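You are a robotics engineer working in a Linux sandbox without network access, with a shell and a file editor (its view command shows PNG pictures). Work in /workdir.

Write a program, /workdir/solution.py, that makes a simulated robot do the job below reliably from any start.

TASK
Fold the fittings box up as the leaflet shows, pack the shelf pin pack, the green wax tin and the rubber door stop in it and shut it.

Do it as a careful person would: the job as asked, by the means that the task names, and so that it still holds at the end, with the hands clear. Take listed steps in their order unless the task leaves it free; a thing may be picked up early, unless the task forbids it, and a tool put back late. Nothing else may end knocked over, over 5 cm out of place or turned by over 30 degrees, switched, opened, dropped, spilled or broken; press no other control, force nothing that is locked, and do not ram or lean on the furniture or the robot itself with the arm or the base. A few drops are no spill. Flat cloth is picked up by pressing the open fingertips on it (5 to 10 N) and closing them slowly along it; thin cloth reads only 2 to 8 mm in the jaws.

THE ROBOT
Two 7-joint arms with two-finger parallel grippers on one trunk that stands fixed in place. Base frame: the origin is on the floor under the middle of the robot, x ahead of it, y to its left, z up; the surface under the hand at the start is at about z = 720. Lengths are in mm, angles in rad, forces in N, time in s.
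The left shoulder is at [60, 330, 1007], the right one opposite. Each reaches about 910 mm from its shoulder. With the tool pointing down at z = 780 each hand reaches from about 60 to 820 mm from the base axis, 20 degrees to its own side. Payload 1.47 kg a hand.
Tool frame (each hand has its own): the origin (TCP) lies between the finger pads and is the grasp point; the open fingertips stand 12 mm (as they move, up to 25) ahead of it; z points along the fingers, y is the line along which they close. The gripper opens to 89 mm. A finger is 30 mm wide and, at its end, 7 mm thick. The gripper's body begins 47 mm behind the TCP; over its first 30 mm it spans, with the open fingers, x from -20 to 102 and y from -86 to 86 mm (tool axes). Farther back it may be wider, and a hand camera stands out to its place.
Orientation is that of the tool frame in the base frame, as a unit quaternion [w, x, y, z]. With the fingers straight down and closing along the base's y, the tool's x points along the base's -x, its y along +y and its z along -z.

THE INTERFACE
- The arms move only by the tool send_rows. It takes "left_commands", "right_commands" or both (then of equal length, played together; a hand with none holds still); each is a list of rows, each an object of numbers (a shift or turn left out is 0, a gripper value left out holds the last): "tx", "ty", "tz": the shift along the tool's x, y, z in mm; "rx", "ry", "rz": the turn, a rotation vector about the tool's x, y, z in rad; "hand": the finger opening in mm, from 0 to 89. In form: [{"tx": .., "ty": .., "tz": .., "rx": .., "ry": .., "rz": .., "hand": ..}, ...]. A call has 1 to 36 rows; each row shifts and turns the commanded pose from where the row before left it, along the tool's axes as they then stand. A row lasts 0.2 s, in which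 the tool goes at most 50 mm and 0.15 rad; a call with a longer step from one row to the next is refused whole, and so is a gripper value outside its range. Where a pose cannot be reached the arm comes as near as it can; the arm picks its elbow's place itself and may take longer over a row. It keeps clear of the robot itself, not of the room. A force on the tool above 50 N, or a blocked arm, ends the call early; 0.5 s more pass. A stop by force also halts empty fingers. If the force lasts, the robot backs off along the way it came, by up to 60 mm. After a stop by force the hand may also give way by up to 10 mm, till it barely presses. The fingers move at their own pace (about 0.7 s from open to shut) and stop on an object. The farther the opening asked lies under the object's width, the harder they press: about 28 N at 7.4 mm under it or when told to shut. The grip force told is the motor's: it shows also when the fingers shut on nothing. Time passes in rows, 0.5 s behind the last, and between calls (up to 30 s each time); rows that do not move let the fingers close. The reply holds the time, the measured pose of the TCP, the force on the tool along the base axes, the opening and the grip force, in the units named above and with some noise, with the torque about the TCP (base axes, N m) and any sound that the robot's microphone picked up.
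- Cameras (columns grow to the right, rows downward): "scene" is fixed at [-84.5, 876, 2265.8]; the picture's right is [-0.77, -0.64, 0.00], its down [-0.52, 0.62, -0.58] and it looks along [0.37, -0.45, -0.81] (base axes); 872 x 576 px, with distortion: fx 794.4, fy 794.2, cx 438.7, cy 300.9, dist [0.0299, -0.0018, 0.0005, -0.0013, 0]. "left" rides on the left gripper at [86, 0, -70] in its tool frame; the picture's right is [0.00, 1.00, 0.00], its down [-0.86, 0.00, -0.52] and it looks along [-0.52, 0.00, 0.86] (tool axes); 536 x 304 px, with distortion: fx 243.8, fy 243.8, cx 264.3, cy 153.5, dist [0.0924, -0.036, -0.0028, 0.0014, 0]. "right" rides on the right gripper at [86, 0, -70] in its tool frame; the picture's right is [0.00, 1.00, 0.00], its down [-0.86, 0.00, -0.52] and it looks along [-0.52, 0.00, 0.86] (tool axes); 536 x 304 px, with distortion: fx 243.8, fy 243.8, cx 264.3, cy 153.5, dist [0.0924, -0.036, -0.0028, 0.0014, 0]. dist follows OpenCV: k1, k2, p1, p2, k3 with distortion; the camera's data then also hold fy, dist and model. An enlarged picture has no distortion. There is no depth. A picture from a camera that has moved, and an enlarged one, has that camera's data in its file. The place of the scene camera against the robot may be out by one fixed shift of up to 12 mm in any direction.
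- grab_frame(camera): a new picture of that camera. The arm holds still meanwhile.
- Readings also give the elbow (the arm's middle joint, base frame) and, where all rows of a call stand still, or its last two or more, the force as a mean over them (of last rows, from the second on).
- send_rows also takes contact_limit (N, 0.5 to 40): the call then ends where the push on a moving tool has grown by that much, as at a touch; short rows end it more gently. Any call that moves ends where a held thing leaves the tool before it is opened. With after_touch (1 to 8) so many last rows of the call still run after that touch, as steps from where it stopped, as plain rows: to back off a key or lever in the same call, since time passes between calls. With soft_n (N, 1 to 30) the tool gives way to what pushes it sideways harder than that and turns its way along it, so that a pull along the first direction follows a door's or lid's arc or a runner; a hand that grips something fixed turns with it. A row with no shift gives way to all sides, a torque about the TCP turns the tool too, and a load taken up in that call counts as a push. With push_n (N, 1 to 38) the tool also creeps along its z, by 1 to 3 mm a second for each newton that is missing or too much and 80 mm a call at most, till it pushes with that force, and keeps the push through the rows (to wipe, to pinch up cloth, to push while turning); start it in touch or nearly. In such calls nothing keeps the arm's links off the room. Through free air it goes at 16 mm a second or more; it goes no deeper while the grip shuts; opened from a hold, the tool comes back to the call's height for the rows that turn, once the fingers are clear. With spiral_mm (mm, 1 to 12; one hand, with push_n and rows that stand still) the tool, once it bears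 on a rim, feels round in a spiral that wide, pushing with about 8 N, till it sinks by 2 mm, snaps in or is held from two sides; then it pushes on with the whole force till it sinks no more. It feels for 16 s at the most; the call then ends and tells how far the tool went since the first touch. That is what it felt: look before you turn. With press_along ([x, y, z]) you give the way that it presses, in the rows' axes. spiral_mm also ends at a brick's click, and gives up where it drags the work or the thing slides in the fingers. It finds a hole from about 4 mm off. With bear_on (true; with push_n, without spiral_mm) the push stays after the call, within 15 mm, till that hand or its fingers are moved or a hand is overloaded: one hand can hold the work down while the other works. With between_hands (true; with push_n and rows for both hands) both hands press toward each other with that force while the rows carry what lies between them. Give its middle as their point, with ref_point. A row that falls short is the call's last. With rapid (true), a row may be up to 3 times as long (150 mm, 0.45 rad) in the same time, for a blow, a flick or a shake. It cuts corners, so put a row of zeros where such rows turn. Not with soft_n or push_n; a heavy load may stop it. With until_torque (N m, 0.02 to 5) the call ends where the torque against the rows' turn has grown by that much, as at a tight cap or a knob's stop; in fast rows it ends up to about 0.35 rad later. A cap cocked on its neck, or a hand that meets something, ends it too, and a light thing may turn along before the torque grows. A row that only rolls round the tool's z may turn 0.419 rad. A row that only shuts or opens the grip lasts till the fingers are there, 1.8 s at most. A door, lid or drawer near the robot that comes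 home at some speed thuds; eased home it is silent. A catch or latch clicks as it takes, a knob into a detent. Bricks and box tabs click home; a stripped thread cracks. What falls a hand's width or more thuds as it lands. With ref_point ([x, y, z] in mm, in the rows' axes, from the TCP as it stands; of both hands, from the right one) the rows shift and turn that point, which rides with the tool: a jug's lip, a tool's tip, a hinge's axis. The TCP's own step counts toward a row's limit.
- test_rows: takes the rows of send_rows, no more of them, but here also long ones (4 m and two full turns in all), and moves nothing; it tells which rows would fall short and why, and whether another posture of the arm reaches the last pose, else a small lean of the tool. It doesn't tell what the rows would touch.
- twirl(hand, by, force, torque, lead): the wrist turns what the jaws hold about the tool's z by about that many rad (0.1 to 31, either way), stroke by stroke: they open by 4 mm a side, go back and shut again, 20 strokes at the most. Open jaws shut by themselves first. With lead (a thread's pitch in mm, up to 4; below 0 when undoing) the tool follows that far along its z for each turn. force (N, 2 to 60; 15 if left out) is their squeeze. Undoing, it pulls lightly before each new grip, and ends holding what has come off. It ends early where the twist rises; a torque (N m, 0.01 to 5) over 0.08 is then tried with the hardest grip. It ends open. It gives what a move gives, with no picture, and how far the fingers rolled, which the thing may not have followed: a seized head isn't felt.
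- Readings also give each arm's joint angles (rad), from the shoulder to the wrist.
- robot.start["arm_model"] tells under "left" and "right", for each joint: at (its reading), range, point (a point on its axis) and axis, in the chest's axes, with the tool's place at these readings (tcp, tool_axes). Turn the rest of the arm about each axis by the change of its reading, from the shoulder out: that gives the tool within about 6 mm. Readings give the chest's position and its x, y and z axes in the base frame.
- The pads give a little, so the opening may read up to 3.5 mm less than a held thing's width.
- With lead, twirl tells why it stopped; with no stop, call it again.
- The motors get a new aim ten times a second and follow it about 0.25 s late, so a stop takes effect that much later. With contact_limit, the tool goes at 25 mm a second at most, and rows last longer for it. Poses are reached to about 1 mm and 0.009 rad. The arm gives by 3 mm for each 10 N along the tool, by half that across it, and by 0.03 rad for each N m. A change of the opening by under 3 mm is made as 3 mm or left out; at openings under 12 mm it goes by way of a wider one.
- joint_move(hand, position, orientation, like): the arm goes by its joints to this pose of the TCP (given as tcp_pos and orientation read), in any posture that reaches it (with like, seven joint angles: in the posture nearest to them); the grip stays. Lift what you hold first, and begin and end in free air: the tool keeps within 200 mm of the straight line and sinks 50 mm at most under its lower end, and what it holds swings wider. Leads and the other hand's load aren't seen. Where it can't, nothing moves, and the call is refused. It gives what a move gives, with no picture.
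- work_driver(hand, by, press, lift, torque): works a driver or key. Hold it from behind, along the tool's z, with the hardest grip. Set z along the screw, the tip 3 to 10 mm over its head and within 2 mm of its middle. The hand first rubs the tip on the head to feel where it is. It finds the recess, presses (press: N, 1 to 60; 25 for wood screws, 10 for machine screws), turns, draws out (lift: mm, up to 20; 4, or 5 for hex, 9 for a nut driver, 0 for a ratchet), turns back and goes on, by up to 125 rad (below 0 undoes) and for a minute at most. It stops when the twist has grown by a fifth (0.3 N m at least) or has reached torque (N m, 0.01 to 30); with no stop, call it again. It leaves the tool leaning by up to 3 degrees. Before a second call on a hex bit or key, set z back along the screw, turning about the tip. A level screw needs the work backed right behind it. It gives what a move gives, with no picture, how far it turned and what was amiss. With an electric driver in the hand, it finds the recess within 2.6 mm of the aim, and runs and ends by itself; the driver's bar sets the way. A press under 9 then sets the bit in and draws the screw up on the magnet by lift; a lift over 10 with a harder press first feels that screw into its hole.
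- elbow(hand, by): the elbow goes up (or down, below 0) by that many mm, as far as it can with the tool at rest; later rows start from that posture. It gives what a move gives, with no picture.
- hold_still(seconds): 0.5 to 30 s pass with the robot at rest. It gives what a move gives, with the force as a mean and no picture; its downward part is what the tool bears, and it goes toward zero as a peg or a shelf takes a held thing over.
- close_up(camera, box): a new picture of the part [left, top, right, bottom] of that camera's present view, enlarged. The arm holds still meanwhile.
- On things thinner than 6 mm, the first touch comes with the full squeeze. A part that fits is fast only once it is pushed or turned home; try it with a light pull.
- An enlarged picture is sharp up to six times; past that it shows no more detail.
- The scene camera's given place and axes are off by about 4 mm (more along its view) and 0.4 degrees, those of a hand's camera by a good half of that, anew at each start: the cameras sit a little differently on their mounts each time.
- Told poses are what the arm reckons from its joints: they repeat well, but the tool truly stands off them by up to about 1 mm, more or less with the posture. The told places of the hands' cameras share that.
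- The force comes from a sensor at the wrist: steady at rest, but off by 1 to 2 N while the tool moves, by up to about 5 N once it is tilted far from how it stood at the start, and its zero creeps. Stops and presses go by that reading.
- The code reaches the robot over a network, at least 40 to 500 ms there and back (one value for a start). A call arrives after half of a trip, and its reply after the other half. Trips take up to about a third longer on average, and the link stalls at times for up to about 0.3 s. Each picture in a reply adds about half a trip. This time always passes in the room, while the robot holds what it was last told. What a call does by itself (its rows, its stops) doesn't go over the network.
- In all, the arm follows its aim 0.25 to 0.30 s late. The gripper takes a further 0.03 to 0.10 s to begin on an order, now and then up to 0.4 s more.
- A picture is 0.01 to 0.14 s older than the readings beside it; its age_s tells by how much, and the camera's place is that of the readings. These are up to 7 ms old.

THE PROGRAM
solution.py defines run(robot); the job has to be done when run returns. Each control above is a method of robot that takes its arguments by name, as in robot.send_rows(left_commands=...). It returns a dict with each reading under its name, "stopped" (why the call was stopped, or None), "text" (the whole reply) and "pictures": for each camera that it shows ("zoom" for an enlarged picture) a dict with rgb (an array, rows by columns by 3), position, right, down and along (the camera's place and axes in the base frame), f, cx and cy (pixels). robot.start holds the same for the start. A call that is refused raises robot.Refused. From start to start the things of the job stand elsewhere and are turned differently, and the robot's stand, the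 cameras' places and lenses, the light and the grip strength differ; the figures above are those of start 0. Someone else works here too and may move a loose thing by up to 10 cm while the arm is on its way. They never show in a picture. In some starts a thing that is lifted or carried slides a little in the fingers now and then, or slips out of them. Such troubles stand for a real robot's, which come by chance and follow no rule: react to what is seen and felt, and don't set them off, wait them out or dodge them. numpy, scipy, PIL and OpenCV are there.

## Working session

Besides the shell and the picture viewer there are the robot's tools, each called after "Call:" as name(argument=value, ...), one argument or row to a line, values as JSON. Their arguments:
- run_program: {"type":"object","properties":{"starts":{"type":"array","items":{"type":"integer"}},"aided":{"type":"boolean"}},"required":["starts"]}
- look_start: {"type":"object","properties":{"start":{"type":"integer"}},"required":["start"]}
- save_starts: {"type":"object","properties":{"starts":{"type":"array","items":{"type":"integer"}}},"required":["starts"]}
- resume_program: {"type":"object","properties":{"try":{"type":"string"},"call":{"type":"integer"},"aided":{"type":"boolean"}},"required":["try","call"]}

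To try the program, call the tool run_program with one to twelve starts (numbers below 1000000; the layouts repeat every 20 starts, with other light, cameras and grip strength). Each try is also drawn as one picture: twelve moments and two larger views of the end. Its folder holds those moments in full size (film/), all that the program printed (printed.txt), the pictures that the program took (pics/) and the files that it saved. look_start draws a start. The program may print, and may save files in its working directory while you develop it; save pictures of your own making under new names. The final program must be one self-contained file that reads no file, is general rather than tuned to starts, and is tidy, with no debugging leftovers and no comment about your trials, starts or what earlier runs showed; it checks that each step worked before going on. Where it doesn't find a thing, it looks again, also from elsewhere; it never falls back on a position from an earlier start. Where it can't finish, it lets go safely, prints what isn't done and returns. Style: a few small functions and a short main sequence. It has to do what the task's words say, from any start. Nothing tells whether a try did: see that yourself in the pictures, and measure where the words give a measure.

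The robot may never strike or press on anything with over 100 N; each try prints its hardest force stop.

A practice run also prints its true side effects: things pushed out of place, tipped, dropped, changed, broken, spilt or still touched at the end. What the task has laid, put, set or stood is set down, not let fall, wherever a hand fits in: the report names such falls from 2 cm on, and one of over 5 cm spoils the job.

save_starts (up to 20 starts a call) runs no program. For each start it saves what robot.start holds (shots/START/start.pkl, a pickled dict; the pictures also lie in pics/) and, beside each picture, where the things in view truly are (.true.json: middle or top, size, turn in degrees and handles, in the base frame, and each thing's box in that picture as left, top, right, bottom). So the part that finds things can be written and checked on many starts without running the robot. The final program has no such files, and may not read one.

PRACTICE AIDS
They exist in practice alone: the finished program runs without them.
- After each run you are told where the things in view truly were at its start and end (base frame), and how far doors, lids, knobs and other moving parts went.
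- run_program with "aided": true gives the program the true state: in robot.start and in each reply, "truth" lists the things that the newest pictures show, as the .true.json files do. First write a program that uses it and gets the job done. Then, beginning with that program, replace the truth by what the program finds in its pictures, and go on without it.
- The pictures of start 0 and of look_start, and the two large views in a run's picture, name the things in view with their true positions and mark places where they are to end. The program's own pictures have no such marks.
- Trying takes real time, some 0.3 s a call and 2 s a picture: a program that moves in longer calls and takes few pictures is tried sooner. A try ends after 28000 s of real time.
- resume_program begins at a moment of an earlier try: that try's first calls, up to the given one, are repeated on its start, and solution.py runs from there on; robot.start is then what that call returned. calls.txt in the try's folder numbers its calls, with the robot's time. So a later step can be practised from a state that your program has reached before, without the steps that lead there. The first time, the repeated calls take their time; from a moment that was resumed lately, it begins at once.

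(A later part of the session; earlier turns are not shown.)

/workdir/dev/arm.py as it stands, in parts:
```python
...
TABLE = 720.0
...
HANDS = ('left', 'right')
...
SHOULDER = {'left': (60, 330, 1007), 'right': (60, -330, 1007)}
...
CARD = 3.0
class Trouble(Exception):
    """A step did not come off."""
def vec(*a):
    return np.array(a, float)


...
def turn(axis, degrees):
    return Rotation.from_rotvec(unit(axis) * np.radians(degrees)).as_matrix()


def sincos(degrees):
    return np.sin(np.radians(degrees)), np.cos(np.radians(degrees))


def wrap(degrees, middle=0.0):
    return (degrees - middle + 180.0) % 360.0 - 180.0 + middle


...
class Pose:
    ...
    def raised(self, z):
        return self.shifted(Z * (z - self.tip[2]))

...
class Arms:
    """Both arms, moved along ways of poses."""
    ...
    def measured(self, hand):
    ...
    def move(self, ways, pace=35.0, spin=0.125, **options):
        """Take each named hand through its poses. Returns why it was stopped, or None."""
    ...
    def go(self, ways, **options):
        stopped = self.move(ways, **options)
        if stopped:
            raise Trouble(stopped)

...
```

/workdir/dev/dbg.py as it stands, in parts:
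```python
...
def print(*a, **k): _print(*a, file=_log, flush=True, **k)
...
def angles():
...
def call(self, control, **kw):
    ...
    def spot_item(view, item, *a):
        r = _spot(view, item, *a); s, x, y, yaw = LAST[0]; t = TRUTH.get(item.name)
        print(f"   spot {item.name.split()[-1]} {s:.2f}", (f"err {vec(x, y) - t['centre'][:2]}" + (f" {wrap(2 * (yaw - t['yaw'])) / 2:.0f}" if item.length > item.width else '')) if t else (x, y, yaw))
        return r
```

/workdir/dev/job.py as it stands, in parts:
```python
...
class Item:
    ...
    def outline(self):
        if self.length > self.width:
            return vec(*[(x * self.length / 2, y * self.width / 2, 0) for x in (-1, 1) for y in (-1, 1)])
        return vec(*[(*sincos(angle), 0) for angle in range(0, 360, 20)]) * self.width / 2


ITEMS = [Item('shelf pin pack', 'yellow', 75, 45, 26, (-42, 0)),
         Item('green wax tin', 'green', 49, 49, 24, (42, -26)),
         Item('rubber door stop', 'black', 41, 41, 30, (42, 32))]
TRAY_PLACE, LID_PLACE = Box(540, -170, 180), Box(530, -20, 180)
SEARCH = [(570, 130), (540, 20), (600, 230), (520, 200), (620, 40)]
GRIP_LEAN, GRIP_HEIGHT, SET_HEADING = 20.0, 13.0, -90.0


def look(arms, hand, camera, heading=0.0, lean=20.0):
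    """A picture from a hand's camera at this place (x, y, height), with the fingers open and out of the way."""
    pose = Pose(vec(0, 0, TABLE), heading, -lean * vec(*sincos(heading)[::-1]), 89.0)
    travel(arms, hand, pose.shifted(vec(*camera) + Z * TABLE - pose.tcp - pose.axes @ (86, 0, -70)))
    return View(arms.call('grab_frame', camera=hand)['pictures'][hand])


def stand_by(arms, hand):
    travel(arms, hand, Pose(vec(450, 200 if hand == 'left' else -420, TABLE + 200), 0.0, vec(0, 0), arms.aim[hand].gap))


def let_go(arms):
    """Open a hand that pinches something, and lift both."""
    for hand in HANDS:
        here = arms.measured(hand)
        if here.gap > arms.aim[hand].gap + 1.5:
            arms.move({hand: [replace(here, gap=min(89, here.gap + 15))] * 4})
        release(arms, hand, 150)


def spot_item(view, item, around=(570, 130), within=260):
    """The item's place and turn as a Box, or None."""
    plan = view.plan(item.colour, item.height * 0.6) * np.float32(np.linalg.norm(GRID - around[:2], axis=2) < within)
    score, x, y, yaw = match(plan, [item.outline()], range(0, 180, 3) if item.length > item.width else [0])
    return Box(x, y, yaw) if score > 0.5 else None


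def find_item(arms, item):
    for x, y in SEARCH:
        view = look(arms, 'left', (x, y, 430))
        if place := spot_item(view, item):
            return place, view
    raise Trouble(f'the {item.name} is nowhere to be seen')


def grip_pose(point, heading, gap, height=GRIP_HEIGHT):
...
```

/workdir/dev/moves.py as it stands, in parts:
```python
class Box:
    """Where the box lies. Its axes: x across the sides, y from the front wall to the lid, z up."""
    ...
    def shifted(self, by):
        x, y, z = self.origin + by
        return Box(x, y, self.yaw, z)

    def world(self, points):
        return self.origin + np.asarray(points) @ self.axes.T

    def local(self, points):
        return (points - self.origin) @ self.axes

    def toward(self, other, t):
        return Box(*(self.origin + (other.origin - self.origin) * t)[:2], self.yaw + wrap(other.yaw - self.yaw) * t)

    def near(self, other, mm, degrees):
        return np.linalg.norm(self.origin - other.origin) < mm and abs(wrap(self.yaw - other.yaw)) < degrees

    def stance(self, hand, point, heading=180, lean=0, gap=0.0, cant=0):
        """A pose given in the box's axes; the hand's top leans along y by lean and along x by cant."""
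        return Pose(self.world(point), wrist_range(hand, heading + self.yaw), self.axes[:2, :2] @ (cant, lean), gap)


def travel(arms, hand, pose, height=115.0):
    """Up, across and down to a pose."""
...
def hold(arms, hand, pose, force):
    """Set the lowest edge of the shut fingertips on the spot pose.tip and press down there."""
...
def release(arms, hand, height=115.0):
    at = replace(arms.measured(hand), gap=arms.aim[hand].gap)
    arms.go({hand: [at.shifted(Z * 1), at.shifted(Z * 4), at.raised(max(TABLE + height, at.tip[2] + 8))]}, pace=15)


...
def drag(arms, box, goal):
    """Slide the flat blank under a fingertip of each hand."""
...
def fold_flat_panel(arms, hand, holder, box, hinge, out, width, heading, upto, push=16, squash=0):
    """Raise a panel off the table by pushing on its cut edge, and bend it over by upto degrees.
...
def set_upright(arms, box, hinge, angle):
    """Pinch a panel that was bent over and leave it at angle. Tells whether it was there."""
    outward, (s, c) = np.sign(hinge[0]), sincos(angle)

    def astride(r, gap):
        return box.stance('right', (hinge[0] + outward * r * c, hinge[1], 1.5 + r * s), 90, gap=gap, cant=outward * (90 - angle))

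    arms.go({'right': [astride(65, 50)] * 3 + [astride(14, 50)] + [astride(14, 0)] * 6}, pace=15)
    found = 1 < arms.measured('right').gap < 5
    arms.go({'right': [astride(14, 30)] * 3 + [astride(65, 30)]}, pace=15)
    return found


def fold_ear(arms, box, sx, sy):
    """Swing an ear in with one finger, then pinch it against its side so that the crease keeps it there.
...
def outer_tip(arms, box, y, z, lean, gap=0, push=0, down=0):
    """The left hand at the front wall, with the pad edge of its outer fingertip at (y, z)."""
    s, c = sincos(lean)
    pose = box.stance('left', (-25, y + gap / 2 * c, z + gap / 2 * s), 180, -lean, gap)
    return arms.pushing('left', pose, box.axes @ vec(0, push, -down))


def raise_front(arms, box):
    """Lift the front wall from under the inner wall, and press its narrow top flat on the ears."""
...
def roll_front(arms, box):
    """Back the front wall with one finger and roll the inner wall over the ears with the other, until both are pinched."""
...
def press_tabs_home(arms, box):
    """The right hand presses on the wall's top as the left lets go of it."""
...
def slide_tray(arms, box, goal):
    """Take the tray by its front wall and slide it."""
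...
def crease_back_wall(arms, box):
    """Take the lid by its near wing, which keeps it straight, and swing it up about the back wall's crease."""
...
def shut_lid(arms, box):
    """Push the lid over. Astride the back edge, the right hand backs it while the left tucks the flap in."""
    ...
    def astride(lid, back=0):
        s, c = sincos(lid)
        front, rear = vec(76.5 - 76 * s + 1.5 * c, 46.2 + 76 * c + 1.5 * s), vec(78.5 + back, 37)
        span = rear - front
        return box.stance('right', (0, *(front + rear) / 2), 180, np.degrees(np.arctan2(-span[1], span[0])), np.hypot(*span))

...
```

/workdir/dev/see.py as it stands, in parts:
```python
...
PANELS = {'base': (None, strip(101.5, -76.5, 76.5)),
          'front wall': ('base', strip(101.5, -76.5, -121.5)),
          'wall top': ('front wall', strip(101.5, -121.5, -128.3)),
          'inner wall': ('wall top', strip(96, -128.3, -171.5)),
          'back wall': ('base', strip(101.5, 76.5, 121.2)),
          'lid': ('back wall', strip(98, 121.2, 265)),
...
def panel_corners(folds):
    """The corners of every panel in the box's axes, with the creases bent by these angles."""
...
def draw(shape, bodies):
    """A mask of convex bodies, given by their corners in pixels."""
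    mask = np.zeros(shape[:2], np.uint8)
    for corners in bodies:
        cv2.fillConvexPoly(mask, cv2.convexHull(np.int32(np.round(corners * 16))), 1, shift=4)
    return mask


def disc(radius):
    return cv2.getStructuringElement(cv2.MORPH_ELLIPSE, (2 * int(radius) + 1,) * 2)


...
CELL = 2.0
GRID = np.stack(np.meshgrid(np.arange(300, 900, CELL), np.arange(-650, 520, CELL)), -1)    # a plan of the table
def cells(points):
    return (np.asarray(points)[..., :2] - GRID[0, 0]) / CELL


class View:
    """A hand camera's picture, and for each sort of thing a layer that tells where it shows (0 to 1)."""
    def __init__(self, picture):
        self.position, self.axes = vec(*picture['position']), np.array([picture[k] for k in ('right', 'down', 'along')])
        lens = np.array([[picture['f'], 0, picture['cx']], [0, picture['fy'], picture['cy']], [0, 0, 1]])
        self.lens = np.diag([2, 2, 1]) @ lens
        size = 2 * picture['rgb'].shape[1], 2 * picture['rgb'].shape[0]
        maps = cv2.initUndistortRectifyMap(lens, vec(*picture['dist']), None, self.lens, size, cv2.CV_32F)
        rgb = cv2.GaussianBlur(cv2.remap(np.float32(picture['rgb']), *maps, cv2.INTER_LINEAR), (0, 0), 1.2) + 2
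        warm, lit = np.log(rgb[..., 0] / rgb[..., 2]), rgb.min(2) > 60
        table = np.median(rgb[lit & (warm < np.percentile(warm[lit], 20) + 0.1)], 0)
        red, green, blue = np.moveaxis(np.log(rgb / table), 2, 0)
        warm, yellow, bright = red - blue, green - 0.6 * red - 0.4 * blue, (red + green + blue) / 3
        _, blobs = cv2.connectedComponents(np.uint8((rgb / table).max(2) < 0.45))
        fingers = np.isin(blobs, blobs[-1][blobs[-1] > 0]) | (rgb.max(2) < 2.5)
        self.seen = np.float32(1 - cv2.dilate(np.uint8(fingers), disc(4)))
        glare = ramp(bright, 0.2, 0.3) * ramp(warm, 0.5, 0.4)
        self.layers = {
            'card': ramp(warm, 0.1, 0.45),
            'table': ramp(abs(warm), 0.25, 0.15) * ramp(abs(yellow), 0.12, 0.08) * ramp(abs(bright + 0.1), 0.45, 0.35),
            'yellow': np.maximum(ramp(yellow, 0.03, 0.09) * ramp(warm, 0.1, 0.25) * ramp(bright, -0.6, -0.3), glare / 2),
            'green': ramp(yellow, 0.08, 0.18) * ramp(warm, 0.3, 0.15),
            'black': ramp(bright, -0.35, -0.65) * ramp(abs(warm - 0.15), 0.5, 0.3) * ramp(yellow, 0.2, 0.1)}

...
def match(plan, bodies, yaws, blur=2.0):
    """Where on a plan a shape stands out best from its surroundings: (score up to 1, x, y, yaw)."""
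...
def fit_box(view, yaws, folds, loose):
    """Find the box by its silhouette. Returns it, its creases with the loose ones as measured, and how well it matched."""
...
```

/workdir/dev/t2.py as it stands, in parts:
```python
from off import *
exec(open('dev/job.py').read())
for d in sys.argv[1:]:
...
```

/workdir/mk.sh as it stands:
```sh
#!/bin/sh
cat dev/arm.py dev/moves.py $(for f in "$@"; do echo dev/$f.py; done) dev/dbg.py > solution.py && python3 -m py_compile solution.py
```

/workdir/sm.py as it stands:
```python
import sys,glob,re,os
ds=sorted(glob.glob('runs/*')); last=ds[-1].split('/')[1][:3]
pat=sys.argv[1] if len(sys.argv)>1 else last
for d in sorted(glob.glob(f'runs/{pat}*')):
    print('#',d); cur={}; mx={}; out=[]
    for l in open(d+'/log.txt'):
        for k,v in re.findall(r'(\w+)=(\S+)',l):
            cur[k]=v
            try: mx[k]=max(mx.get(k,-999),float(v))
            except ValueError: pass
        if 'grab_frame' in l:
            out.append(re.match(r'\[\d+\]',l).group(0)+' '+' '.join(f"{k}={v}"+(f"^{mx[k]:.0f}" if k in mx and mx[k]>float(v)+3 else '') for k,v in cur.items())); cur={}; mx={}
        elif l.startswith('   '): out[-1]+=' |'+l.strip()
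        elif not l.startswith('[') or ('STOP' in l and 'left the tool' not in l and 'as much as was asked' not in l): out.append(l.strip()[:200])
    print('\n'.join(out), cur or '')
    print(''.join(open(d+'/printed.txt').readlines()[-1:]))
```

View /workdir/view/s.png

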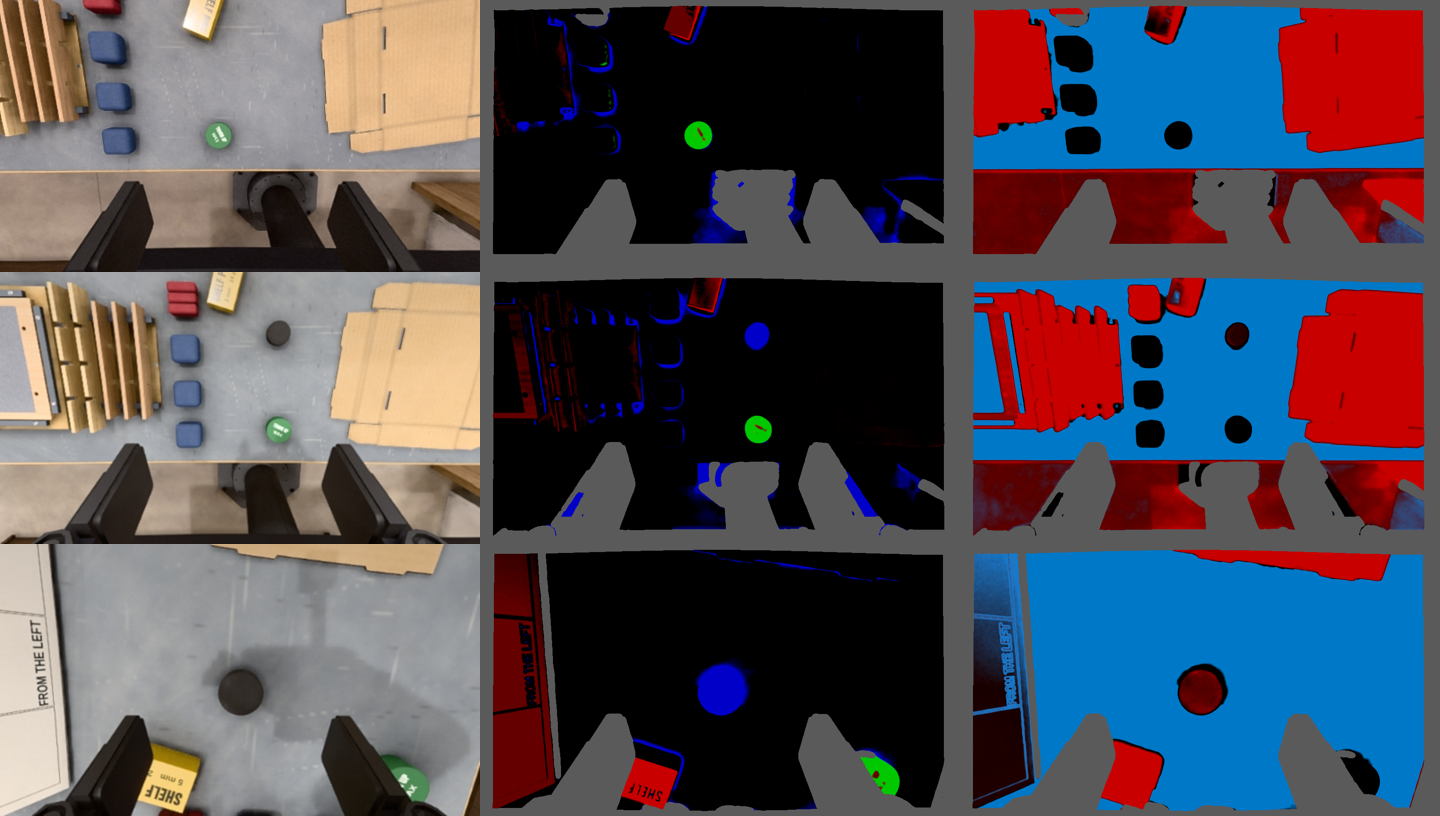

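```bash
cd /workdir && sed -i 's/ramp(bright, -0.6, -0.3), glare/ramp(bright, -0.9, -0.5), glare/' dev/see.py && python3 - <<'EOF'
s=open('dev/job.py').read()
a=s.index('TRAY_PLACE, LID'); 
s=s[:a]+'''TRAY_PLACE, LID_PLACE = Box(540, -170, 180), Box(530, -20, 180)
LOOKOUTS = [(560, 100), (640, 140), (610, 10), (610, 250), (510, 170), (560, -80)]
GRIP_LEAN, GRIP_HEIGHT, SET_HEADING = 20.0, 13.0, -90.0
SIDES = {'near': 1, 'far': -1}


def look(arms, hand, camera, heading=0.0, lean=20.0):
    """A picture from a hand's camera at this place (x, y, height), with the fingers open and out of the way."""
    pose = Pose(vec(0, 0, TABLE), heading, -lean * vec(*sincos(heading)[::-1]), 89.0)
    travel(arms, hand, pose.shifted(vec(*camera) + Z * TABLE - pose.tcp - pose.axes @ (86, 0, -70)))
    return View(arms.call('grab_frame', camera=hand)['pictures'][hand])


def stand_by(arms, hand):
    pose = Pose(vec(450, 200 if hand == 'left' else -420, TABLE + 200), 0.0, vec(0, 0), arms.aim[hand].gap)
    if np.linalg.norm(arms.aim[hand].tip - pose.tip) > 20:
        travel(arms, hand, pose)


def let_go(arms):
    """Open a hand that pinches something, and lift both."""
    for hand in HANDS:
        here = arms.measured(hand)
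        if here.gap > arms.aim[hand].gap + 1.5:
            arms.move({hand: [replace(here, gap=min(89, here.gap + 15))] * 4})
        release(arms, hand, 150)


def spot_item(view, item, around=(570, 100), within=280):
    """How well the item shows in a view, and its place and turn as a Box."""
    plan = view.plan(item.colour, item.height * 0.7) * np.float32(np.linalg.norm(GRID - around[:2], axis=2) < within)
    score, *place = match(plan, [item.outline()], range(0, 180, 3) if item.length > item.width else [0])
    return score, Box(*place)


def grip_pose(point, heading, gap, height=GRIP_HEIGHT):
    return Pose(vec(*point[:2], TABLE + height), heading, -GRIP_LEAN * vec(*sincos(heading)[::-1]), gap)


def grip_heading(item, place, free):
    """A heading within reach that puts the fingers across the item and clear of its neighbours."""
    away = (place.origin - SHOULDER['left'])[:2]
    outward = np.degrees(np.arctan2(away[1], away[0]))
    if item.length > item.width:
        return wrap(2 * place.yaw, 2 * (outward - 30)) / 2

    def crowding(heading):
        feet = [[(x, side * (item.width / 2 + y), 0) for x in (-24, 20) for y in (8, 30)] for side in (-1, 1)]
        return 1 - free[draw(free.shape, cells(Box(*place.origin[:2], heading).world(feet))) > 0].mean()

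    headings = outward + np.arange(-45 if np.linalg.norm(away) > 660 else -120, 46, 15)
    return min(headings, key=lambda heading: crowding(heading) + abs(heading - SET_HEADING) / 1000)


def pick_up(arms, item, place, free):
    """Close in on an item until two looks agree on where it is, and take it."""
    for _ in range(4):
        heading, before = grip_heading(item, place, free), place
        travel(arms, 'left', grip_pose(place.origin, heading, 89, 110), 110)
        score, place = spot_item(View(arms.call('grab_frame', camera='left')['pictures']['left']), item, before.origin, 160)
        if score < 0.42:
            raise Trouble(f'the {item.name} is not where it was')
        if np.linalg.norm(place.origin - before.origin) < 18:
            break
    if item.length > item.width:
        heading = wrap(2 * place.yaw, 2 * heading) / 2
    arms.go({'left': [grip_pose(place.origin, heading, item.width + 22, 50)] * 3}, pace=20)
    arms.go({'left': [grip_pose(place.origin, heading, item.width + 22)] * 2}, pace=5, contact_limit=8)
    arms.go({'left': [grip_pose(place.origin, heading, item.width - 6)] * 5})
    if abs(arms.measured('left').gap - item.width + 1) > 3.5:
        raise Trouble(f'the fingers missed the {item.name}')


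def set_down(arms, item, point, over):
    """Carry the held item to a point, with its bottom this high over the table, and lower it until it touches."""
    held, height = arms.aim['left'], GRIP_HEIGHT + over
    arms.carrying = True
    try:
        arms.go({'left': [held.raised(TABLE + height), grip_pose(point, SET_HEADING, held.gap, height),
                          grip_pose(point, SET_HEADING, held.gap, GRIP_HEIGHT + 20)]}, pace=20)
        arms.move({'left': [grip_pose(point, SET_HEADING, held.gap, GRIP_HEIGHT - 6)]}, pace=4, contact_limit=4)
    finally:
        arms.carrying = False
    opened = replace(arms.aim['left'], gap=item.width + 14)
    arms.go({'left': [opened] * 4 + [opened.raised(TABLE + 110)]}, pace=20)


def work_area(box):
    """The part of the table that the blank, the tray and the fingers will sweep."""
    swept = [box.toward(TRAY_PLACE, t).world(corners) for t in np.linspace(0, 1, 8) for corners in panel_corners({})]
    swept += [place.world([(x, y, 0) for x in (-half, half) for y in (front, 100)])
              for place, half, front in ((TRAY_PLACE, 165, -140), (TRAY_PLACE, 35, -260), (LID_PLACE, 110, -85))]
    return cv2.dilate(draw(GRID.shape, map(cells, swept)), disc(8 / CELL)) > 0


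def free_spot(free, near):
    room = cv2.distanceTransform(cv2.morphologyEx(np.uint8(free), cv2.MORPH_CLOSE, disc(2)), cv2.DIST_L2, 5) * CELL
    room *= (abs(GRID[..., 0] - 565) < 145) & (GRID[..., 1] > 0)
    best = np.unravel_index(np.argmax(np.minimum(room, 70) - 0.02 * np.linalg.norm(GRID - near[:2], axis=2)), room.shape)
    if room[best] < 35:
        raise Trouble('there is no room to put things aside')
    return GRID[best]


class Job:
    """What is known of the box, the items and the free table, and the looks that keep it up to date."""

    def __init__(self, robot):
        self.arms, self.box, self.camera_error = Arms(robot), TRAY_PLACE, np.zeros(3)
        self.folds = {name: 0.0 for name in PANELS if name != 'base'}
        self.view, self.places, self.free = None, {}, None

    def inspect(self, expected=(), turned=45):
        """Find the box anew from above, and measure the creases that are given with their expected angles."""
        stand_by(self.arms, 'left')
        for aside in ((0, 0), (0, 0), (30, -90), (-30, 90)):
            x, y = self.box.world((0, 50, 0))[:2] + aside
            self.view = look(self.arms, 'right', (np.clip(x, 520, 600), y, 430))
            self.view.position -= self.camera_error
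            yaws = self.box.yaw + np.arange(-turned, turned + 1, 5)
            box, folds, score = fit_box(self.view, yaws, {**self.folds, **dict(expected)}, list(expected))
            if score > 0.45:
                before, self.box, self.folds = self.box, box, folds
                if box.near(before, 60, 180):
                    return
        raise Trouble('the box is nowhere to be seen')

    def calibrate(self):
        """The camera's error turns with the hand and the blank does not, so a look at a quarter turn tells them apart."""
        for _ in range(3):
            view = look(self.arms, 'right', (*self.box.world((0, -10, 0))[:2], 430), heading=90)
            again = fit_box(view, [self.box.yaw], self.folds, [])[0]
            error = np.linalg.pinv(np.eye(3) - turn(Z, 90)) @ (self.box.origin - again.origin)
            if np.linalg.norm(error) < 14:
                self.camera_error, self.box = error, self.box.shifted(-error)
                return
            self.inspect()
        raise Trouble('the blank does not show in the same place twice')

    def survey(self, items):
        """Look over the table beside the box, from more places while one of these items is missing."""
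        stand_by(self.arms, 'right')
        self.free, scores = np.zeros(GRID.shape[:2], bool), {item.name: 0 for item in items}
        for count, lookout in enumerate(LOOKOUTS):
            view = look(self.arms, 'left', (*lookout, 450))
            self.free |= view.plan('table') > 0
            for item in items:
                score, place = spot_item(view, item)
                if score > scores[item.name]:
                    scores[item.name], self.places[item.name] = score, place
            if count and min(scores.values()) > 0.62:
                return
        if min(scores.values()) < 0.5:
            raise Trouble(f'the {min(scores, key=scores.get)} is nowhere to be seen')

    def work(self, what, action, done, tries=4):
        """Do a step, and do it again while a look afterwards shows that it did not come off."""
        for _ in range(tries):
            try:
                action()
            except Trouble as trouble:
                print(f'Trying to {what}: {trouble}')
                let_go(self.arms)
            if done():
                return
        raise Trouble(f'could not {what}')

    def bend(self, what, action, goals):
        """A step whose outcome is the creases' angles; goals gives each as (least, expected, most)."""
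        def done():
            self.inspect({name: goal[1] for name, goal in goals.items()})
            return all(low <= self.folds[name] <= high for name, (low, _, high) in goals.items())

        self.work(what, lambda: action(self.arms, self.box), done)


def clear_table(job):
    area = work_area(job.box)

    def in_the_way():
        return [item for item in ITEMS if area[draw(area.shape, [cells(job.places[item.name].world(item.outline()))]) > 0].any()]

    def put_aside():
        item = in_the_way()[0]
        spot = free_spot(job.free & ~area, job.places[item.name].origin)
        pick_up(job.arms, item, job.places[item.name], job.free)
        set_down(job.arms, item, spot, 40)

    def clear():
        job.survey(ITEMS)
        return not in_the_way()

    if not clear():
        job.work('make room for folding', put_aside, clear, tries=8)


def place_blank(job):
    def placed():
        job.inspect()
        return job.box.near(TRAY_PLACE, 15, 4.5)

    job.inspect(turned=180)
    clear_table(job)
    if not placed():
        job.work('slide the blank into reach', lambda: drag(job.arms, job.box, TRAY_PLACE), placed)
    job.calibrate()


def raise_side(job, side):
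    sx, anyhow = SIDES[side], (-180, -45, 180)

    def action(arms, box):
        hold(arms, 'left', box.stance('left', (-25 * sx, -55, CARD), 180, -25), 30)
        if job.folds[f'{side} side'] < 70:
            fold_flat_panel(arms, 'right', 'left', box, (101.5 * sx, 20), (sx, 0), 45.5, 90, 170, squash=25)
        set_upright(arms, box, (101.5 * sx, 20), 84)
        release(arms, 'left')

    job.bend(f'raise the {side} side', action, {f'{side} side': (75, 84, 92), f'{side} front ear': anyhow, f'{side} back ear': anyhow})


def fold_ears(job, side):
    sx, inside = SIDES[side], (40, 90, 180)

    def action(arms, box):
        hold(arms, 'left', box.stance('left', (0, -152, CARD), 180, -25), 30)
        for end, sy in (('front', -1), ('back', 1)):
            if job.folds[f'{side} {end} ear'] < 40:
                fold_ear(arms, box, sx, sy)
        set_upright(arms, box, (101.5 * sx, 0), 91)
        release(arms, 'left')

    job.bend(f'fold the {side} ears in', action, {f'{side} side': (86, 90, 100), f'{side} front ear': inside, f'{side} back ear': inside})


def fold_front(job):
    def action(arms, box):
        hold(arms, 'right', box.stance('right', (0, 45, CARD), 180, 25), 30)
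        if job.folds['front wall'] < 20:
            felt = fold_flat_panel(arms, 'left', 'right', box, (-25, -121.5), (0, -1), 49.5, 180, 75)
            print('felt', box.local(felt.origin))
            box = felt if felt.near(box, 6, 1) else box
            raise_front(arms, box)
        else:
            travel(arms, 'left', outer_tip(arms, box, -125, 80, 25, 85), 140)
        roll_front(arms, box)
        press_tabs_home(arms, box)

    anyhow = (-180, 90, 180)
    job.bend('roll the front wall', action, {'front wall': (82, 90, 100), 'wall top': anyhow, 'inner wall': anyhow})
    print('clicks', job.arms.clicks)
    job.folds.update({name: 90 for name in job.folds if re.search('side|ear$|front|top|inner', name)})


def place_tray(job):
    def placed():
        job.inspect()
        return job.box.near(LID_PLACE, 12, 4)

    def slide():
        box, job.box = job.box, LID_PLACE
        slide_tray(job.arms, box, LID_PLACE)

    job.work('slide the tray over', slide, placed)


def raise_wing(job, side):
    sx = SIDES[side]

    def action(arms, box):
        hold(arms, 'left', box.stance('left', (-30 * sx, 140, CARD), 180, -25), 30)
        if job.folds[f'{side} wing'] < 100:
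            fold_flat_panel(arms, 'right', 'left', box, (97 * sx, 205), (sx, 0), 38, 90, 170, squash=10)
        set_upright(arms, box, (97 * sx, 205), 94)
        release(arms, 'left')

    job.bend(f'raise the {side} wing', action, {f'{side} wing': (84, 93, 120)})


def fold_flap(job):
    def action(arms, box):
        hold(arms, 'left', box.stance('left', (0, 135, CARD), 180, -25), 30)
        fold_flat_panel(arms, 'right', 'left', box, (0, 265), (0, 1), 36, 180, 105, push=18)
        release(arms, 'left')

    job.bend('fold the flap', action, {'flap': (35, 60, 90)})


def pack(job, item):
    def action():
        job.survey([item])
        pick_up(job.arms, item, job.places[item.name], job.free)
        set_down(job.arms, item, job.box.world((*item.spot, 0)), 58)

    def done():
        job.inspect()
        score, place = spot_item(job.view, item, job.box.origin)
        return score > 0.45 and (abs(job.box.local(place.origin)[:2]) < (80, 55)).all()

    job.work(f'pack the {item.name}', action, done)


def shut(job):
    arms, box = job.arms, job.box
    hold(arms, 'left', box.stance('left', (-40, -70.5, 48), 180, -30), 28)
    crease_back_wall(arms, box)
    shut_lid(arms, box)
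    stand_by(arms, 'left')
    arms.call('hold_still', seconds=5)
    look(arms, 'right', (530, -280, 220), -90, -15)
    look(arms, 'right', (530, -20, 430))


def run(robot):
    job = Job(robot)
    place_blank(job)
    for side in SIDES:
        raise_side(job, side)
    for side in SIDES:
        fold_ears(job, side)
    fold_front(job)
    place_tray(job)
    for side in SIDES:
        raise_wing(job, side)
    fold_flap(job)
    for item in ITEMS:
        pack(job, item)
    shut(job)
'''
open('dev/job.py','w').write(s)
s=open('dev/moves.py').read()
s=s.replace('''    arms.go({'right': [astride(65, 50)] * 3 + [astride(14, 50)] + [astride(14, 0)] * 6}, pace=15)
    found = 1 < arms.measured('right').gap < 5
    arms.go({'right': [astride(14, 30)] * 3 + [astride(65, 30)]}, pace=15)
    return found
''','''    if np.linalg.norm(arms.aim['right'].tip - astride(65, 50).tip) > 60:
        travel(arms, 'right', astride(65, 50), 80)
    arms.go({'right': [astride(65, 50)] * 3 + [astride(14, 50)] + [astride(14, 0)] * 6}, pace=15)
    arms.go({'right': [astride(14, 30)] * 3 + [astride(65, 30)]}, pace=15)
''').replace(" and leave it at angle. Tells whether it was there."," and leave it at angle.")
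open('dev/moves.py','w').write(s)
s=open('dev/dbg.py').read()
s=s.replace("if t else (x, y, yaw))","if t else (x, y, yaw)) if s > 0.4 else None")
open('dev/dbg.py','w').write(s)
EOF
./mk.sh see job && python3 -c "import solution" && rm -f log.txt
```

```text
(no output)
```

Call:
run_program(
  starts=[8,7],
  aided=true,
)

```text
start 8: the program crashed; ended at 521 s after 247 calls; force stops 0; side effects: none; picture: runs/063_start8/film.png
truly, at the start (base frame, mm): fittings box middle [563.0, -130.0, 722.0], turned -172.0 degrees; shelf pin pack middle [653.0, 256.0, 733.0], turned 158.0 degrees; fittings box inside top [564.0, -132.0, 723.0], turned -172.0 degrees; green wax tin middle [443.0, 236.0, 732.0], turned -152.0 degrees; rubber door stop middle [737.0, 77.0, 735.0], turned -144.0 degrees; fittings box right side middle [441.0, -148.0, 722.0], turned to -0.0 degrees (shut 90.0, open 0.0); fittings box right back ear middle [455.0, -245.0, 722.0], turned to 0.0 degrees (shut 90.0, open 0.0); fittings box right front ear middle [426.0, -47.0, 722.0], turned to -0.0 degrees (shut 90.0, open 0.0); fittings box back wall middle [578.0, -228.0, 722.0], turned to -0.1 degrees (shut 90.0, open 0.0); fittings box front wall middle [549.0, -32.0, 722.0], turned to -0.0 degrees (shut 90.0, open 0.0); fittings box wall top middle [546.0, -6.0, 722.0], turned to 0.0 degrees (shut 90.0, open 0.0); fittings box right lid wing middle [479.0, -341.0, 721.0], turned to 0.0 degrees (shut 90.0, open 0.0); fittings box inner wall middle [542.0, 19.0, 722.0], turned to 0.0 degrees (shut 90.0, open 0.0); fittings box lid middle [591.0, -321.0, 721.0], turned to 0.1 degrees (shut 90.0, open 0.0); fittings box left side middle [686.0, -112.0, 722.0],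 turned to -0.0 degrees (shut 90.0, open 0.0); watch cushion middle [433.0, 420.0, 737.0], turned -90.0 degrees
truly, at the end (base frame, mm): fittings box middle [532.0, -21.0, 722.0], turned 180.0 degrees; shelf pin pack middle [653.0, 256.0, 733.0], turned 158.0 degrees; fittings box inside top [532.0, -23.0, 723.0], turned 180.0 degrees; green wax tin middle [443.0, 236.0, 732.0], turned -152.0 degrees; rubber door stop middle [737.0, 77.0, 735.0], turned -144.0 degrees; fittings box wall top middle [533.0, 52.0, 767.0], turned to 90.2 degrees (shut 90.0, open 0.0); fittings box right front ear middle [460.0, 53.0, 744.0], turned to 89.6 degrees (shut 90.0, open 0.0); fittings box front wall middle [533.0, 56.0, 744.0], turned to 89.4 degrees (shut 90.0, open 0.0); fittings box inner wall middle [533.0, 49.0, 744.0], turned to 88.9 degrees (shut 90.0, open 0.0); fittings box left front ear middle [605.0, 52.0, 743.0], turned to 89.6 degrees (shut 90.0, open 0.0); fittings box right side middle [431.0, -21.0, 744.0], turned to 90.5 degrees (shut 90.0, open 0.0); watch cushion middle [433.0, 420.0, 737.0], turned -90.0 degrees; watch cushion middle [513.0, 420.0, 737.0], turned -90.0 degrees; fittings box right back ear middle [456.0, -94.0, 744.0], turned to 89.3 degrees (shut 90.0, open 0.0); watch cushion middle [593.0, 420.0, 737.0], turned -90.0 degrees; fittings box left back ear middle [608.0, -95.0, 743.0], turned to 88.7 degrees (shut 90.0, open 0.0)
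truly, parts that move: fittings box right side turns from 90 (shut) to 0 (open) degrees: -0 at the start, -0 to 161.4 on the way, 90.5 at the end; fittings box right back ear turns from 90 (shut) to 0 (open) degrees: 0 at the start, -78.9 to 171.3 on the way, 89.3 at the end; fittings box right front ear turns from 90 (shut) to 0 (open) degrees: -0 at the start, -78.9 to 170.1 on the way, 89.6 at the end; fittings box back wall turns from 90 (shut) to 0 (open) degrees: -0.1 at the start, -0.2 to 0.1 on the way, -0.1 at the end; fittings box front wall turns from 90 (shut) to 0 (open) degrees: -0 at the start, -1 to 90.5 on the way, 89.4 at the end; fittings box wall top turns from 90 (shut) to 0 (open) degrees: 0 at the start, -0.2 to 92 on the way, 90.2 at the end; fittings box right lid wing turns from 90 (shut) to 0 (open) degrees: 0 at the start, 0 to 0 on the way, 0 at the end; fittings box inner wall turns from 90 (shut) to 0 (open) degrees: 0 at the start, 0 to 110.5 on the way, 88.9 at the end
Traceback (most recent call last):
  File "solution.py", line 1022, in run
    raise_wing(job, side)
    ~~~~~~~~~~^^^^^^^^^^^
  File "solution.py", line 975, in raise_wing
    job.bend(f'raise the {side} wing', action, {f'{side} wing': (84, 93, 120)})
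    ~~~~~~~~^^^^^^^^^^^^^^^^^^^^^^^^^^^^^^^^^^^^^^^^^^^^^^^^^^^^^^^^^^^^^^^^^^^
  File "solution.py", line 872, in bend
    self.work(what, lambda: action(self.arms, self.box), done)
    ~~~~~~~~~^^^^^^^^^^^^^^^^^^^^^^^^^^^^^^^^^^^^^^^^^^^^^^^^^
  File "solution.py", line 864, in work
    raise Trouble(f'could not {what}')
<run_path>.Trouble: could not raise the near wing

start 7: the program crashed; ended at 897 s after 384 calls; force stops 1, the hardest at 50 N; side effects: none; picture: runs/063_start7/film.png
truly, at the start (base frame, mm): fittings box middle [529.0, -193.0, 721.0], turned -154.0 degrees; shelf pin pack middle [536.0, 47.0, 733.0], turned -108.0 degrees; fittings box inside top [530.0, -195.0, 723.0], turned -154.0 degrees; green wax tin middle [590.0, 141.0, 732.0], turned -83.0 degrees; rubber door stop middle [423.0, -34.0, 735.0], turned 11.0 degrees; watch cushion middle [593.0, 220.0, 737.0], turned -90.0 degrees; ring pad middle [673.0, 220.0, 735.0], turned -90.0 degrees; short divider middle [565.0, 290.0, 753.0], turned 0.0 degrees; short divider middle [565.0, 320.0, 753.0], turned 0.0 degrees; watch cushion middle [513.0, 220.0, 737.0], turned -90.0 degrees; short divider middle [565.0, 350.0, 753.0], turned 0.0 degrees; fittings box right back ear middle [461.0, -336.0, 721.0], turned to 0.0 degrees (shut 90.0, open 0.0); fittings box right side middle [418.0, -248.0, 721.0], turned to 0.0 degrees (shut 90.0, open 0.0); long divider middle [565.0, 380.0, 753.0], turned 0.0 degrees; fittings box right lid wing middle [513.0, -420.0, 721.0], turned to 0.0 degrees (shut 90.0, open 0.0); fittings box back wall middle [573.0, -283.0, 721.0], turned to -0.0 degrees (shut 90.0, open 0.0)
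truly, at the end (base frame, mm): fittings box middle [527.0, -20.0, 722.0], turned -180.0 degrees; shelf pin pack middle [453.0, 134.0, 733.0], turned -90.0 degrees; fittings box inside top [527.0, -22.0, 723.0], turned -180.0 degrees; green wax tin middle [590.0, 141.0, 732.0], turned -83.0 degrees; rubber door stop middle [671.0, 129.0, 735.0], turned -8.0 degrees; watch cushion middle [433.0, 220.0, 737.0], turned -90.0 degrees; watch cushion middle [513.0, 220.0, 737.0], turned -90.0 degrees; short divider middle [565.0, 290.0, 753.0], turned 0.0 degrees; fittings box wall top middle [527.0, 53.0, 766.0], turned to 90.7 degrees (shut 90.0, open 0.0); fittings box right front ear middle [455.0, 53.0, 744.0], turned to 89.6 degrees (shut 90.0, open 0.0); watch cushion middle [593.0, 220.0, 737.0], turned -90.0 degrees; short divider middle [565.0, 320.0, 753.0], turned 0.0 degrees; fittings box front wall middle [527.0, 56.0, 744.0], turned to 89.4 degrees (shut 90.0, open 0.0); fittings box inner wall middle [527.0, 49.0, 744.0], turned to 88.3 degrees (shut 90.0, open 0.0); short divider middle [565.0, 350.0, 753.0], turned 0.0 degrees; long divider middle [565.0, 380.0, 753.0], turned 0.0 degrees
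truly, parts that move: fittings box right back ear turns from 90 (shut) to 0 (open) degrees: 0 at the start, -78.9 to 168.5 on the way, 89.6 at the end; fittings box right side turns from 90 (shut) to 0 (open) degrees: 0 at the start, 0 to 161.2 on the way, 91 at the end; fittings box right lid wing turns from 90 (shut) to 0 (open) degrees: 0 at the start, 0 to 0.1 on the way, 0.1 at the end; fittings box back wall turns from 90 (shut) to 0 (open) degrees: -0 at the start, -0.3 to 0.2 on the way, -0.3 at the end; fittings box inner wall turns from 90 (shut) to 0 (open) degrees: 0 at the start, 0 to 110.2 on the way, 88.3 at the end; fittings box lid turns from 90 (shut) to 0 (open) degrees: -0 at the start, -0 to 0.1 on the way, 0.1 at the end; fittings box lid flap turns from 90 (shut) to 0 (open) degrees: 0 at the start, 0 to 0 on the way, 0 at the end; fittings box right front ear turns from 90 (shut) to 0 (open) degrees: 0 at the start, -78.9 to 168 on the way, 89.6 at the end
Traceback (most recent call last):
  File "solution.py", line 1022, in run
    raise_wing(job, side)
    ~~~~~~~~~~^^^^^^^^^^^
  File "solution.py", line 975, in raise_wing
    job.bend(f'raise the {side} wing', action, {f'{side} wing': (84, 93, 120)})
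    ~~~~~~~~^^^^^^^^^^^^^^^^^^^^^^^^^^^^^^^^^^^^^^^^^^^^^^^^^^^^^^^^^^^^^^^^^^^
  File "solution.py", line 872, in bend
    self.work(what, lambda: action(self.arms, self.box), done)
    ~~~~~~~~~^^^^^^^^^^^^^^^^^^^^^^^^^^^^^^^^^^^^^^^^^^^^^^^^^
  File "solution.py", line 864, in work
    raise Trouble(f'could not {what}')
<run_path>.Trouble: could not raise the near wing
```

```bash
cd /workdir && python3 sm.py | cut -c1-260
```

```text
# runs/063_start7
[5] box=(529,-193,721,206,0) pack=(536,47,733,252,0) tin=(590,141,732,277,0) stop=(423,-34,735,11,0) |fit 0.71 err [0.8 5.4] 0.3
[10]  |spot pack 0.87 err [-4.  3.] 0 |spot tin 0.81 err [-4.  3.] |spot stop 0.87 err [-5.  6.]
[13]  |spot pack 0.86 err [-4.  1.] -3 |spot tin 0.82 err [-4.  3.]
[16]  |spot pack 0.75 err [0. 3.] 3
[26] pack=(453,134,733,270,0) |spot pack 0.85 err [-5.  4.] 3 |spot tin 0.81 err [-4.  3.] |spot stop 0.87 err [-5.  6.]
[29]  |spot pack 0.79 err [-5.  2.] 6 |spot tin 0.83 err [-4.  3.] |spot stop 0.52 err [-67.  58.]
[32]  |spot stop 0.84 err [-5.  2.]
[42] stop=(672,129,735,352,0) |spot pack 0.85 err [-5.  4.] 3 |spot tin 0.82 err [-4.  3.] |spot stop 0.87 err [-7.  3.]
[45]  |spot pack 0.80 err [-5.  2.] 3 |spot tin 0.82 err [-4.  3.] |spot stop 0.85 err [-5.  3.]
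[50]  |fit 0.77 err [0.4 4.6] 0.4
[67] box=(535,-186,722,189,0) |fit 0.87 err [1. 5.] -0.5
[84] box=(537,-182,722,183,0) |fit 0.87 err [0.6 5.4] 0.3
[87]  |fit 0.86 err [-1.6  1.4] 0.3
[115] Rside=83^161 Rback_ear=-44 Rfront_ear=-43 box=(541,-180,721,184,0) |fit 0.85 err [1. 2.] 0.0 near_side:81/83 near_front_ear:-43/-43 near_back_ear:-43/-44
[146] box=(539,-180,721,184,0) Lside=83^160 Lback_ear=-44^-28 Lfront_ear=-44^-28 |fit 0.83 err [2.  2.4] 0.1 far_side:83/83 far_front_ear:-44/-45 far_back_ear:-44/-44
[175] Rfront_ear=89^168 Rside=91 Rback_ear=90^168 |fit 0.83 err [1.  1.4] -0.6 near_side:90/91 near_front_ear:89/89 near_back_ear:90/90
[204] Lfront_ear=90^170 Lside=91 Lback_ear=90^170 |fit 0.85 err [1.4 1.6] -0.6 far_side:92/91 far_front_ear:91/90 far_back_ear:90/90
felt [ 0.  -0.7 -0.1]
[233] travel:263<hold:279 R(74,-81,97.9) F(1,1,5) w3.6   STOP stopped in row 3 (right hand): the force on the tool passed its limit at 50 N (the readings are from after the
Trying to roll the front wall: stopped in row 3 (right hand): the force on the tool passed its limit at 50 N (the readings are from after the stop); the commanded pose is now the measured one
[242] inner_wall=16^65 wall_top=0^17 box=(543,-217,722,181,0) front_wall=51^91 Lfront_ear=90^96 Rfront_ear=89^96 |fit 0.66 err [2.  2.8] -0.1 front_wall:16/51 wall_top:-26/0 inner_wall:88/16
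felt [-0.  37.6  0. ]
[290] front_wall=52^91 inner_wall=47^80 wall_top=56^97 Rfront_ear=89 Lfront_ear=90 box=(545,-219,722,181,0) |fit 0.67 err [1.6 3.2] 0.1 front_wall:-21/52 wall_top:95/56 inner_wall:51/47
felt [ 0.  39.6 -0.1] |>> heard: click, click
[336] front_wall=90 wall_top=92 inner_wall=87^110 Lfront_ear=90^95 Rfront_ear=89^94 box=(546,-217,722,181,0) |fit 0.76 err [2.  2.4] -0.5 front_wall:90/89 wall_top:90/92 inner_wall:90/87
clicks 2
[344] inner_wall=88 wall_top=91 box=(527,-20,722,180,0) |fit 0.75 err [2.  1.6] 0.0 |>> left hand out of reach, approached as far as the arm can: row 10 (row 10: the arm would meet the other arm; short by 23.0 mm and 0.035 rad)
Trying to raise the near wing: the left hand cannot reach [ 559. -158.  746.]
[353]  |fit 0.66 err [1. 2.] 0.0 near_wing:1/0 |>> left hand out of reach, approached as far as the arm can: row 9 (row 9: the arm would meet the other arm; short by 23.0 mm and 0.035 rad)
Trying to raise the near wing: the left hand cannot reach [ 558. -158.  746.]
[362]  |fit 0.67 err [1. 2.] 0.0 near_wing:-6/0 |>> left hand out of reach, approached as far as the arm can: row 9 (row 9: the arm would meet the other arm; short by 25.0 mm and 0.035 rad)
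Trying to raise the near wing: the left hand cannot reach [ 558. -158.  746.]
[371]  |fit 0.67 err [1. 2.] 0.0 near_wing:-2/0 |>> left hand out of reach, approached as far as the arm can: row 9 (row 9: the arm would meet the other arm; short by 25.0 mm and 0.035 rad)
Trying to raise the near wing: the left hand cannot reach [ 558. -158.  746.]
[380]  |fit 0.66 err [1. 2.] 0.0 near_wing:-5/0 
<run_path>.Trouble: could not raise the near wing

# runs/063_start8
[5] box=(563,-130,722,188,0) pack=(653,256,733,158,0) tin=(443,236,732,208,0) stop=(737,77,735,216,0) |fit 0.76 err [ 0.6 -0.4] 0.7
[10]  |spot pack 0.56 err [1. 2.] 1 |spot tin 0.84 err [-1.  0.]
[13]  |spot pack 0.84 err [1. 0.] 1 |spot tin 0.84 err [-1. -2.] |spot stop 0.87 err [ 1. -3.]
[18]  |fit 0.87 err [ 0.4 -1. ] 0.8
[34] box=(546,-165,722,181,0) |fit 0.88 err [ 0.6 -1. ] 0.4
[37]  |fit 0.83 err [-1.   2.4] 0.4
[67] Rside=83^161 Rback_ear=-45 Rfront_ear=-40 box=(547,-165,721,181,0) |fit 0.80 err [-2.6  0.4] 1.0 near_side:80/83 near_front_ear:-40/-40 near_back_ear:-43/-45
[98] Lside=84^161 box=(545,-166,721,181,0) Lback_ear=-44^-27 Lfront_ear=-44^-27 |fit 0.81 err [-2.6  1. ] 0.1 far_side:85/84 far_front_ear:-44/-44 far_back_ear:-44/-44
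[127] Rfront_ear=89^170 Rside=91 Rback_ear=90^171 front_wall=-1 |fit 0.81 err [-2.6  1.4] -0.2 near_side:89/91 near_front_ear:91/89 near_back_ear:90/90
[156] front_wall=-0 Lfront_ear=89^170 Lside=91 box=(543,-166,722,180,0) Lback_ear=89^170 |fit 0.83 err [-2.   0.6] 0.4 far_side:92/91 far_front_ear:90/89 far_back_ear:90/89
felt [-0.   1.   0.5] |>> heard: click, click
[199] inner_wall=87^110 wall_top=92 front_wall=89 Lfront_ear=90 box=(546,-167,722,180,0) |fit 0.78 err [-2.  1.] 0.9 front_wall:90/89 wall_top:90/92 inner_wall:90/87
clicks 2
[207] inner_wall=89 wall_top=90 box=(532,-21,722,180,0) |fit 0.79 err [-3.   0.6] 0.5 |>> left hand out of reach, approached as far as the arm can: row 10 (row 10: the arm would meet the other arm; short by 24.0 mm and 0.035 rad)
Trying to raise the near wing: the left hand cannot reach [ 560. -160.  746.]
[216]  |fit 0.71 err [-3.   0.6] 0.3 near_wing:-8/0 |>> left hand out of reach, approached as far as the arm can: row 10 (row 10: the arm would meet the other arm; short by 24.0 mm and 0.035 rad)
Trying to raise the near wing: the left hand cannot reach [ 560. -160.  746.]
[225]  |fit 0.70 err [-2.6  0.6] 0.4 near_wing:-2/0 |>> left hand out of reach, approached as far as the arm can: row 10 (row 10: the arm would meet the other arm; short by 24.0 mm and 0.035 rad)
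Trying to raise the near wing: the left hand cannot reach [ 560. -160.  746.]
[234]  |fit 0.71 err [-3.   0.6] 0.4 near_wing:-1/0 |>> left hand out of reach, approached as far as the arm can: row 10 (row 10: the arm would meet the other arm; short by 24.0 mm and 0.035 rad)
Trying to raise the near wing: the left hand cannot reach [ 560. -160.  746.]
[243]  |fit 0.70 err [-3.   0.6] 0.4 near_wing:-3/0 
<run_path>.Trouble: could not raise the near wing
```

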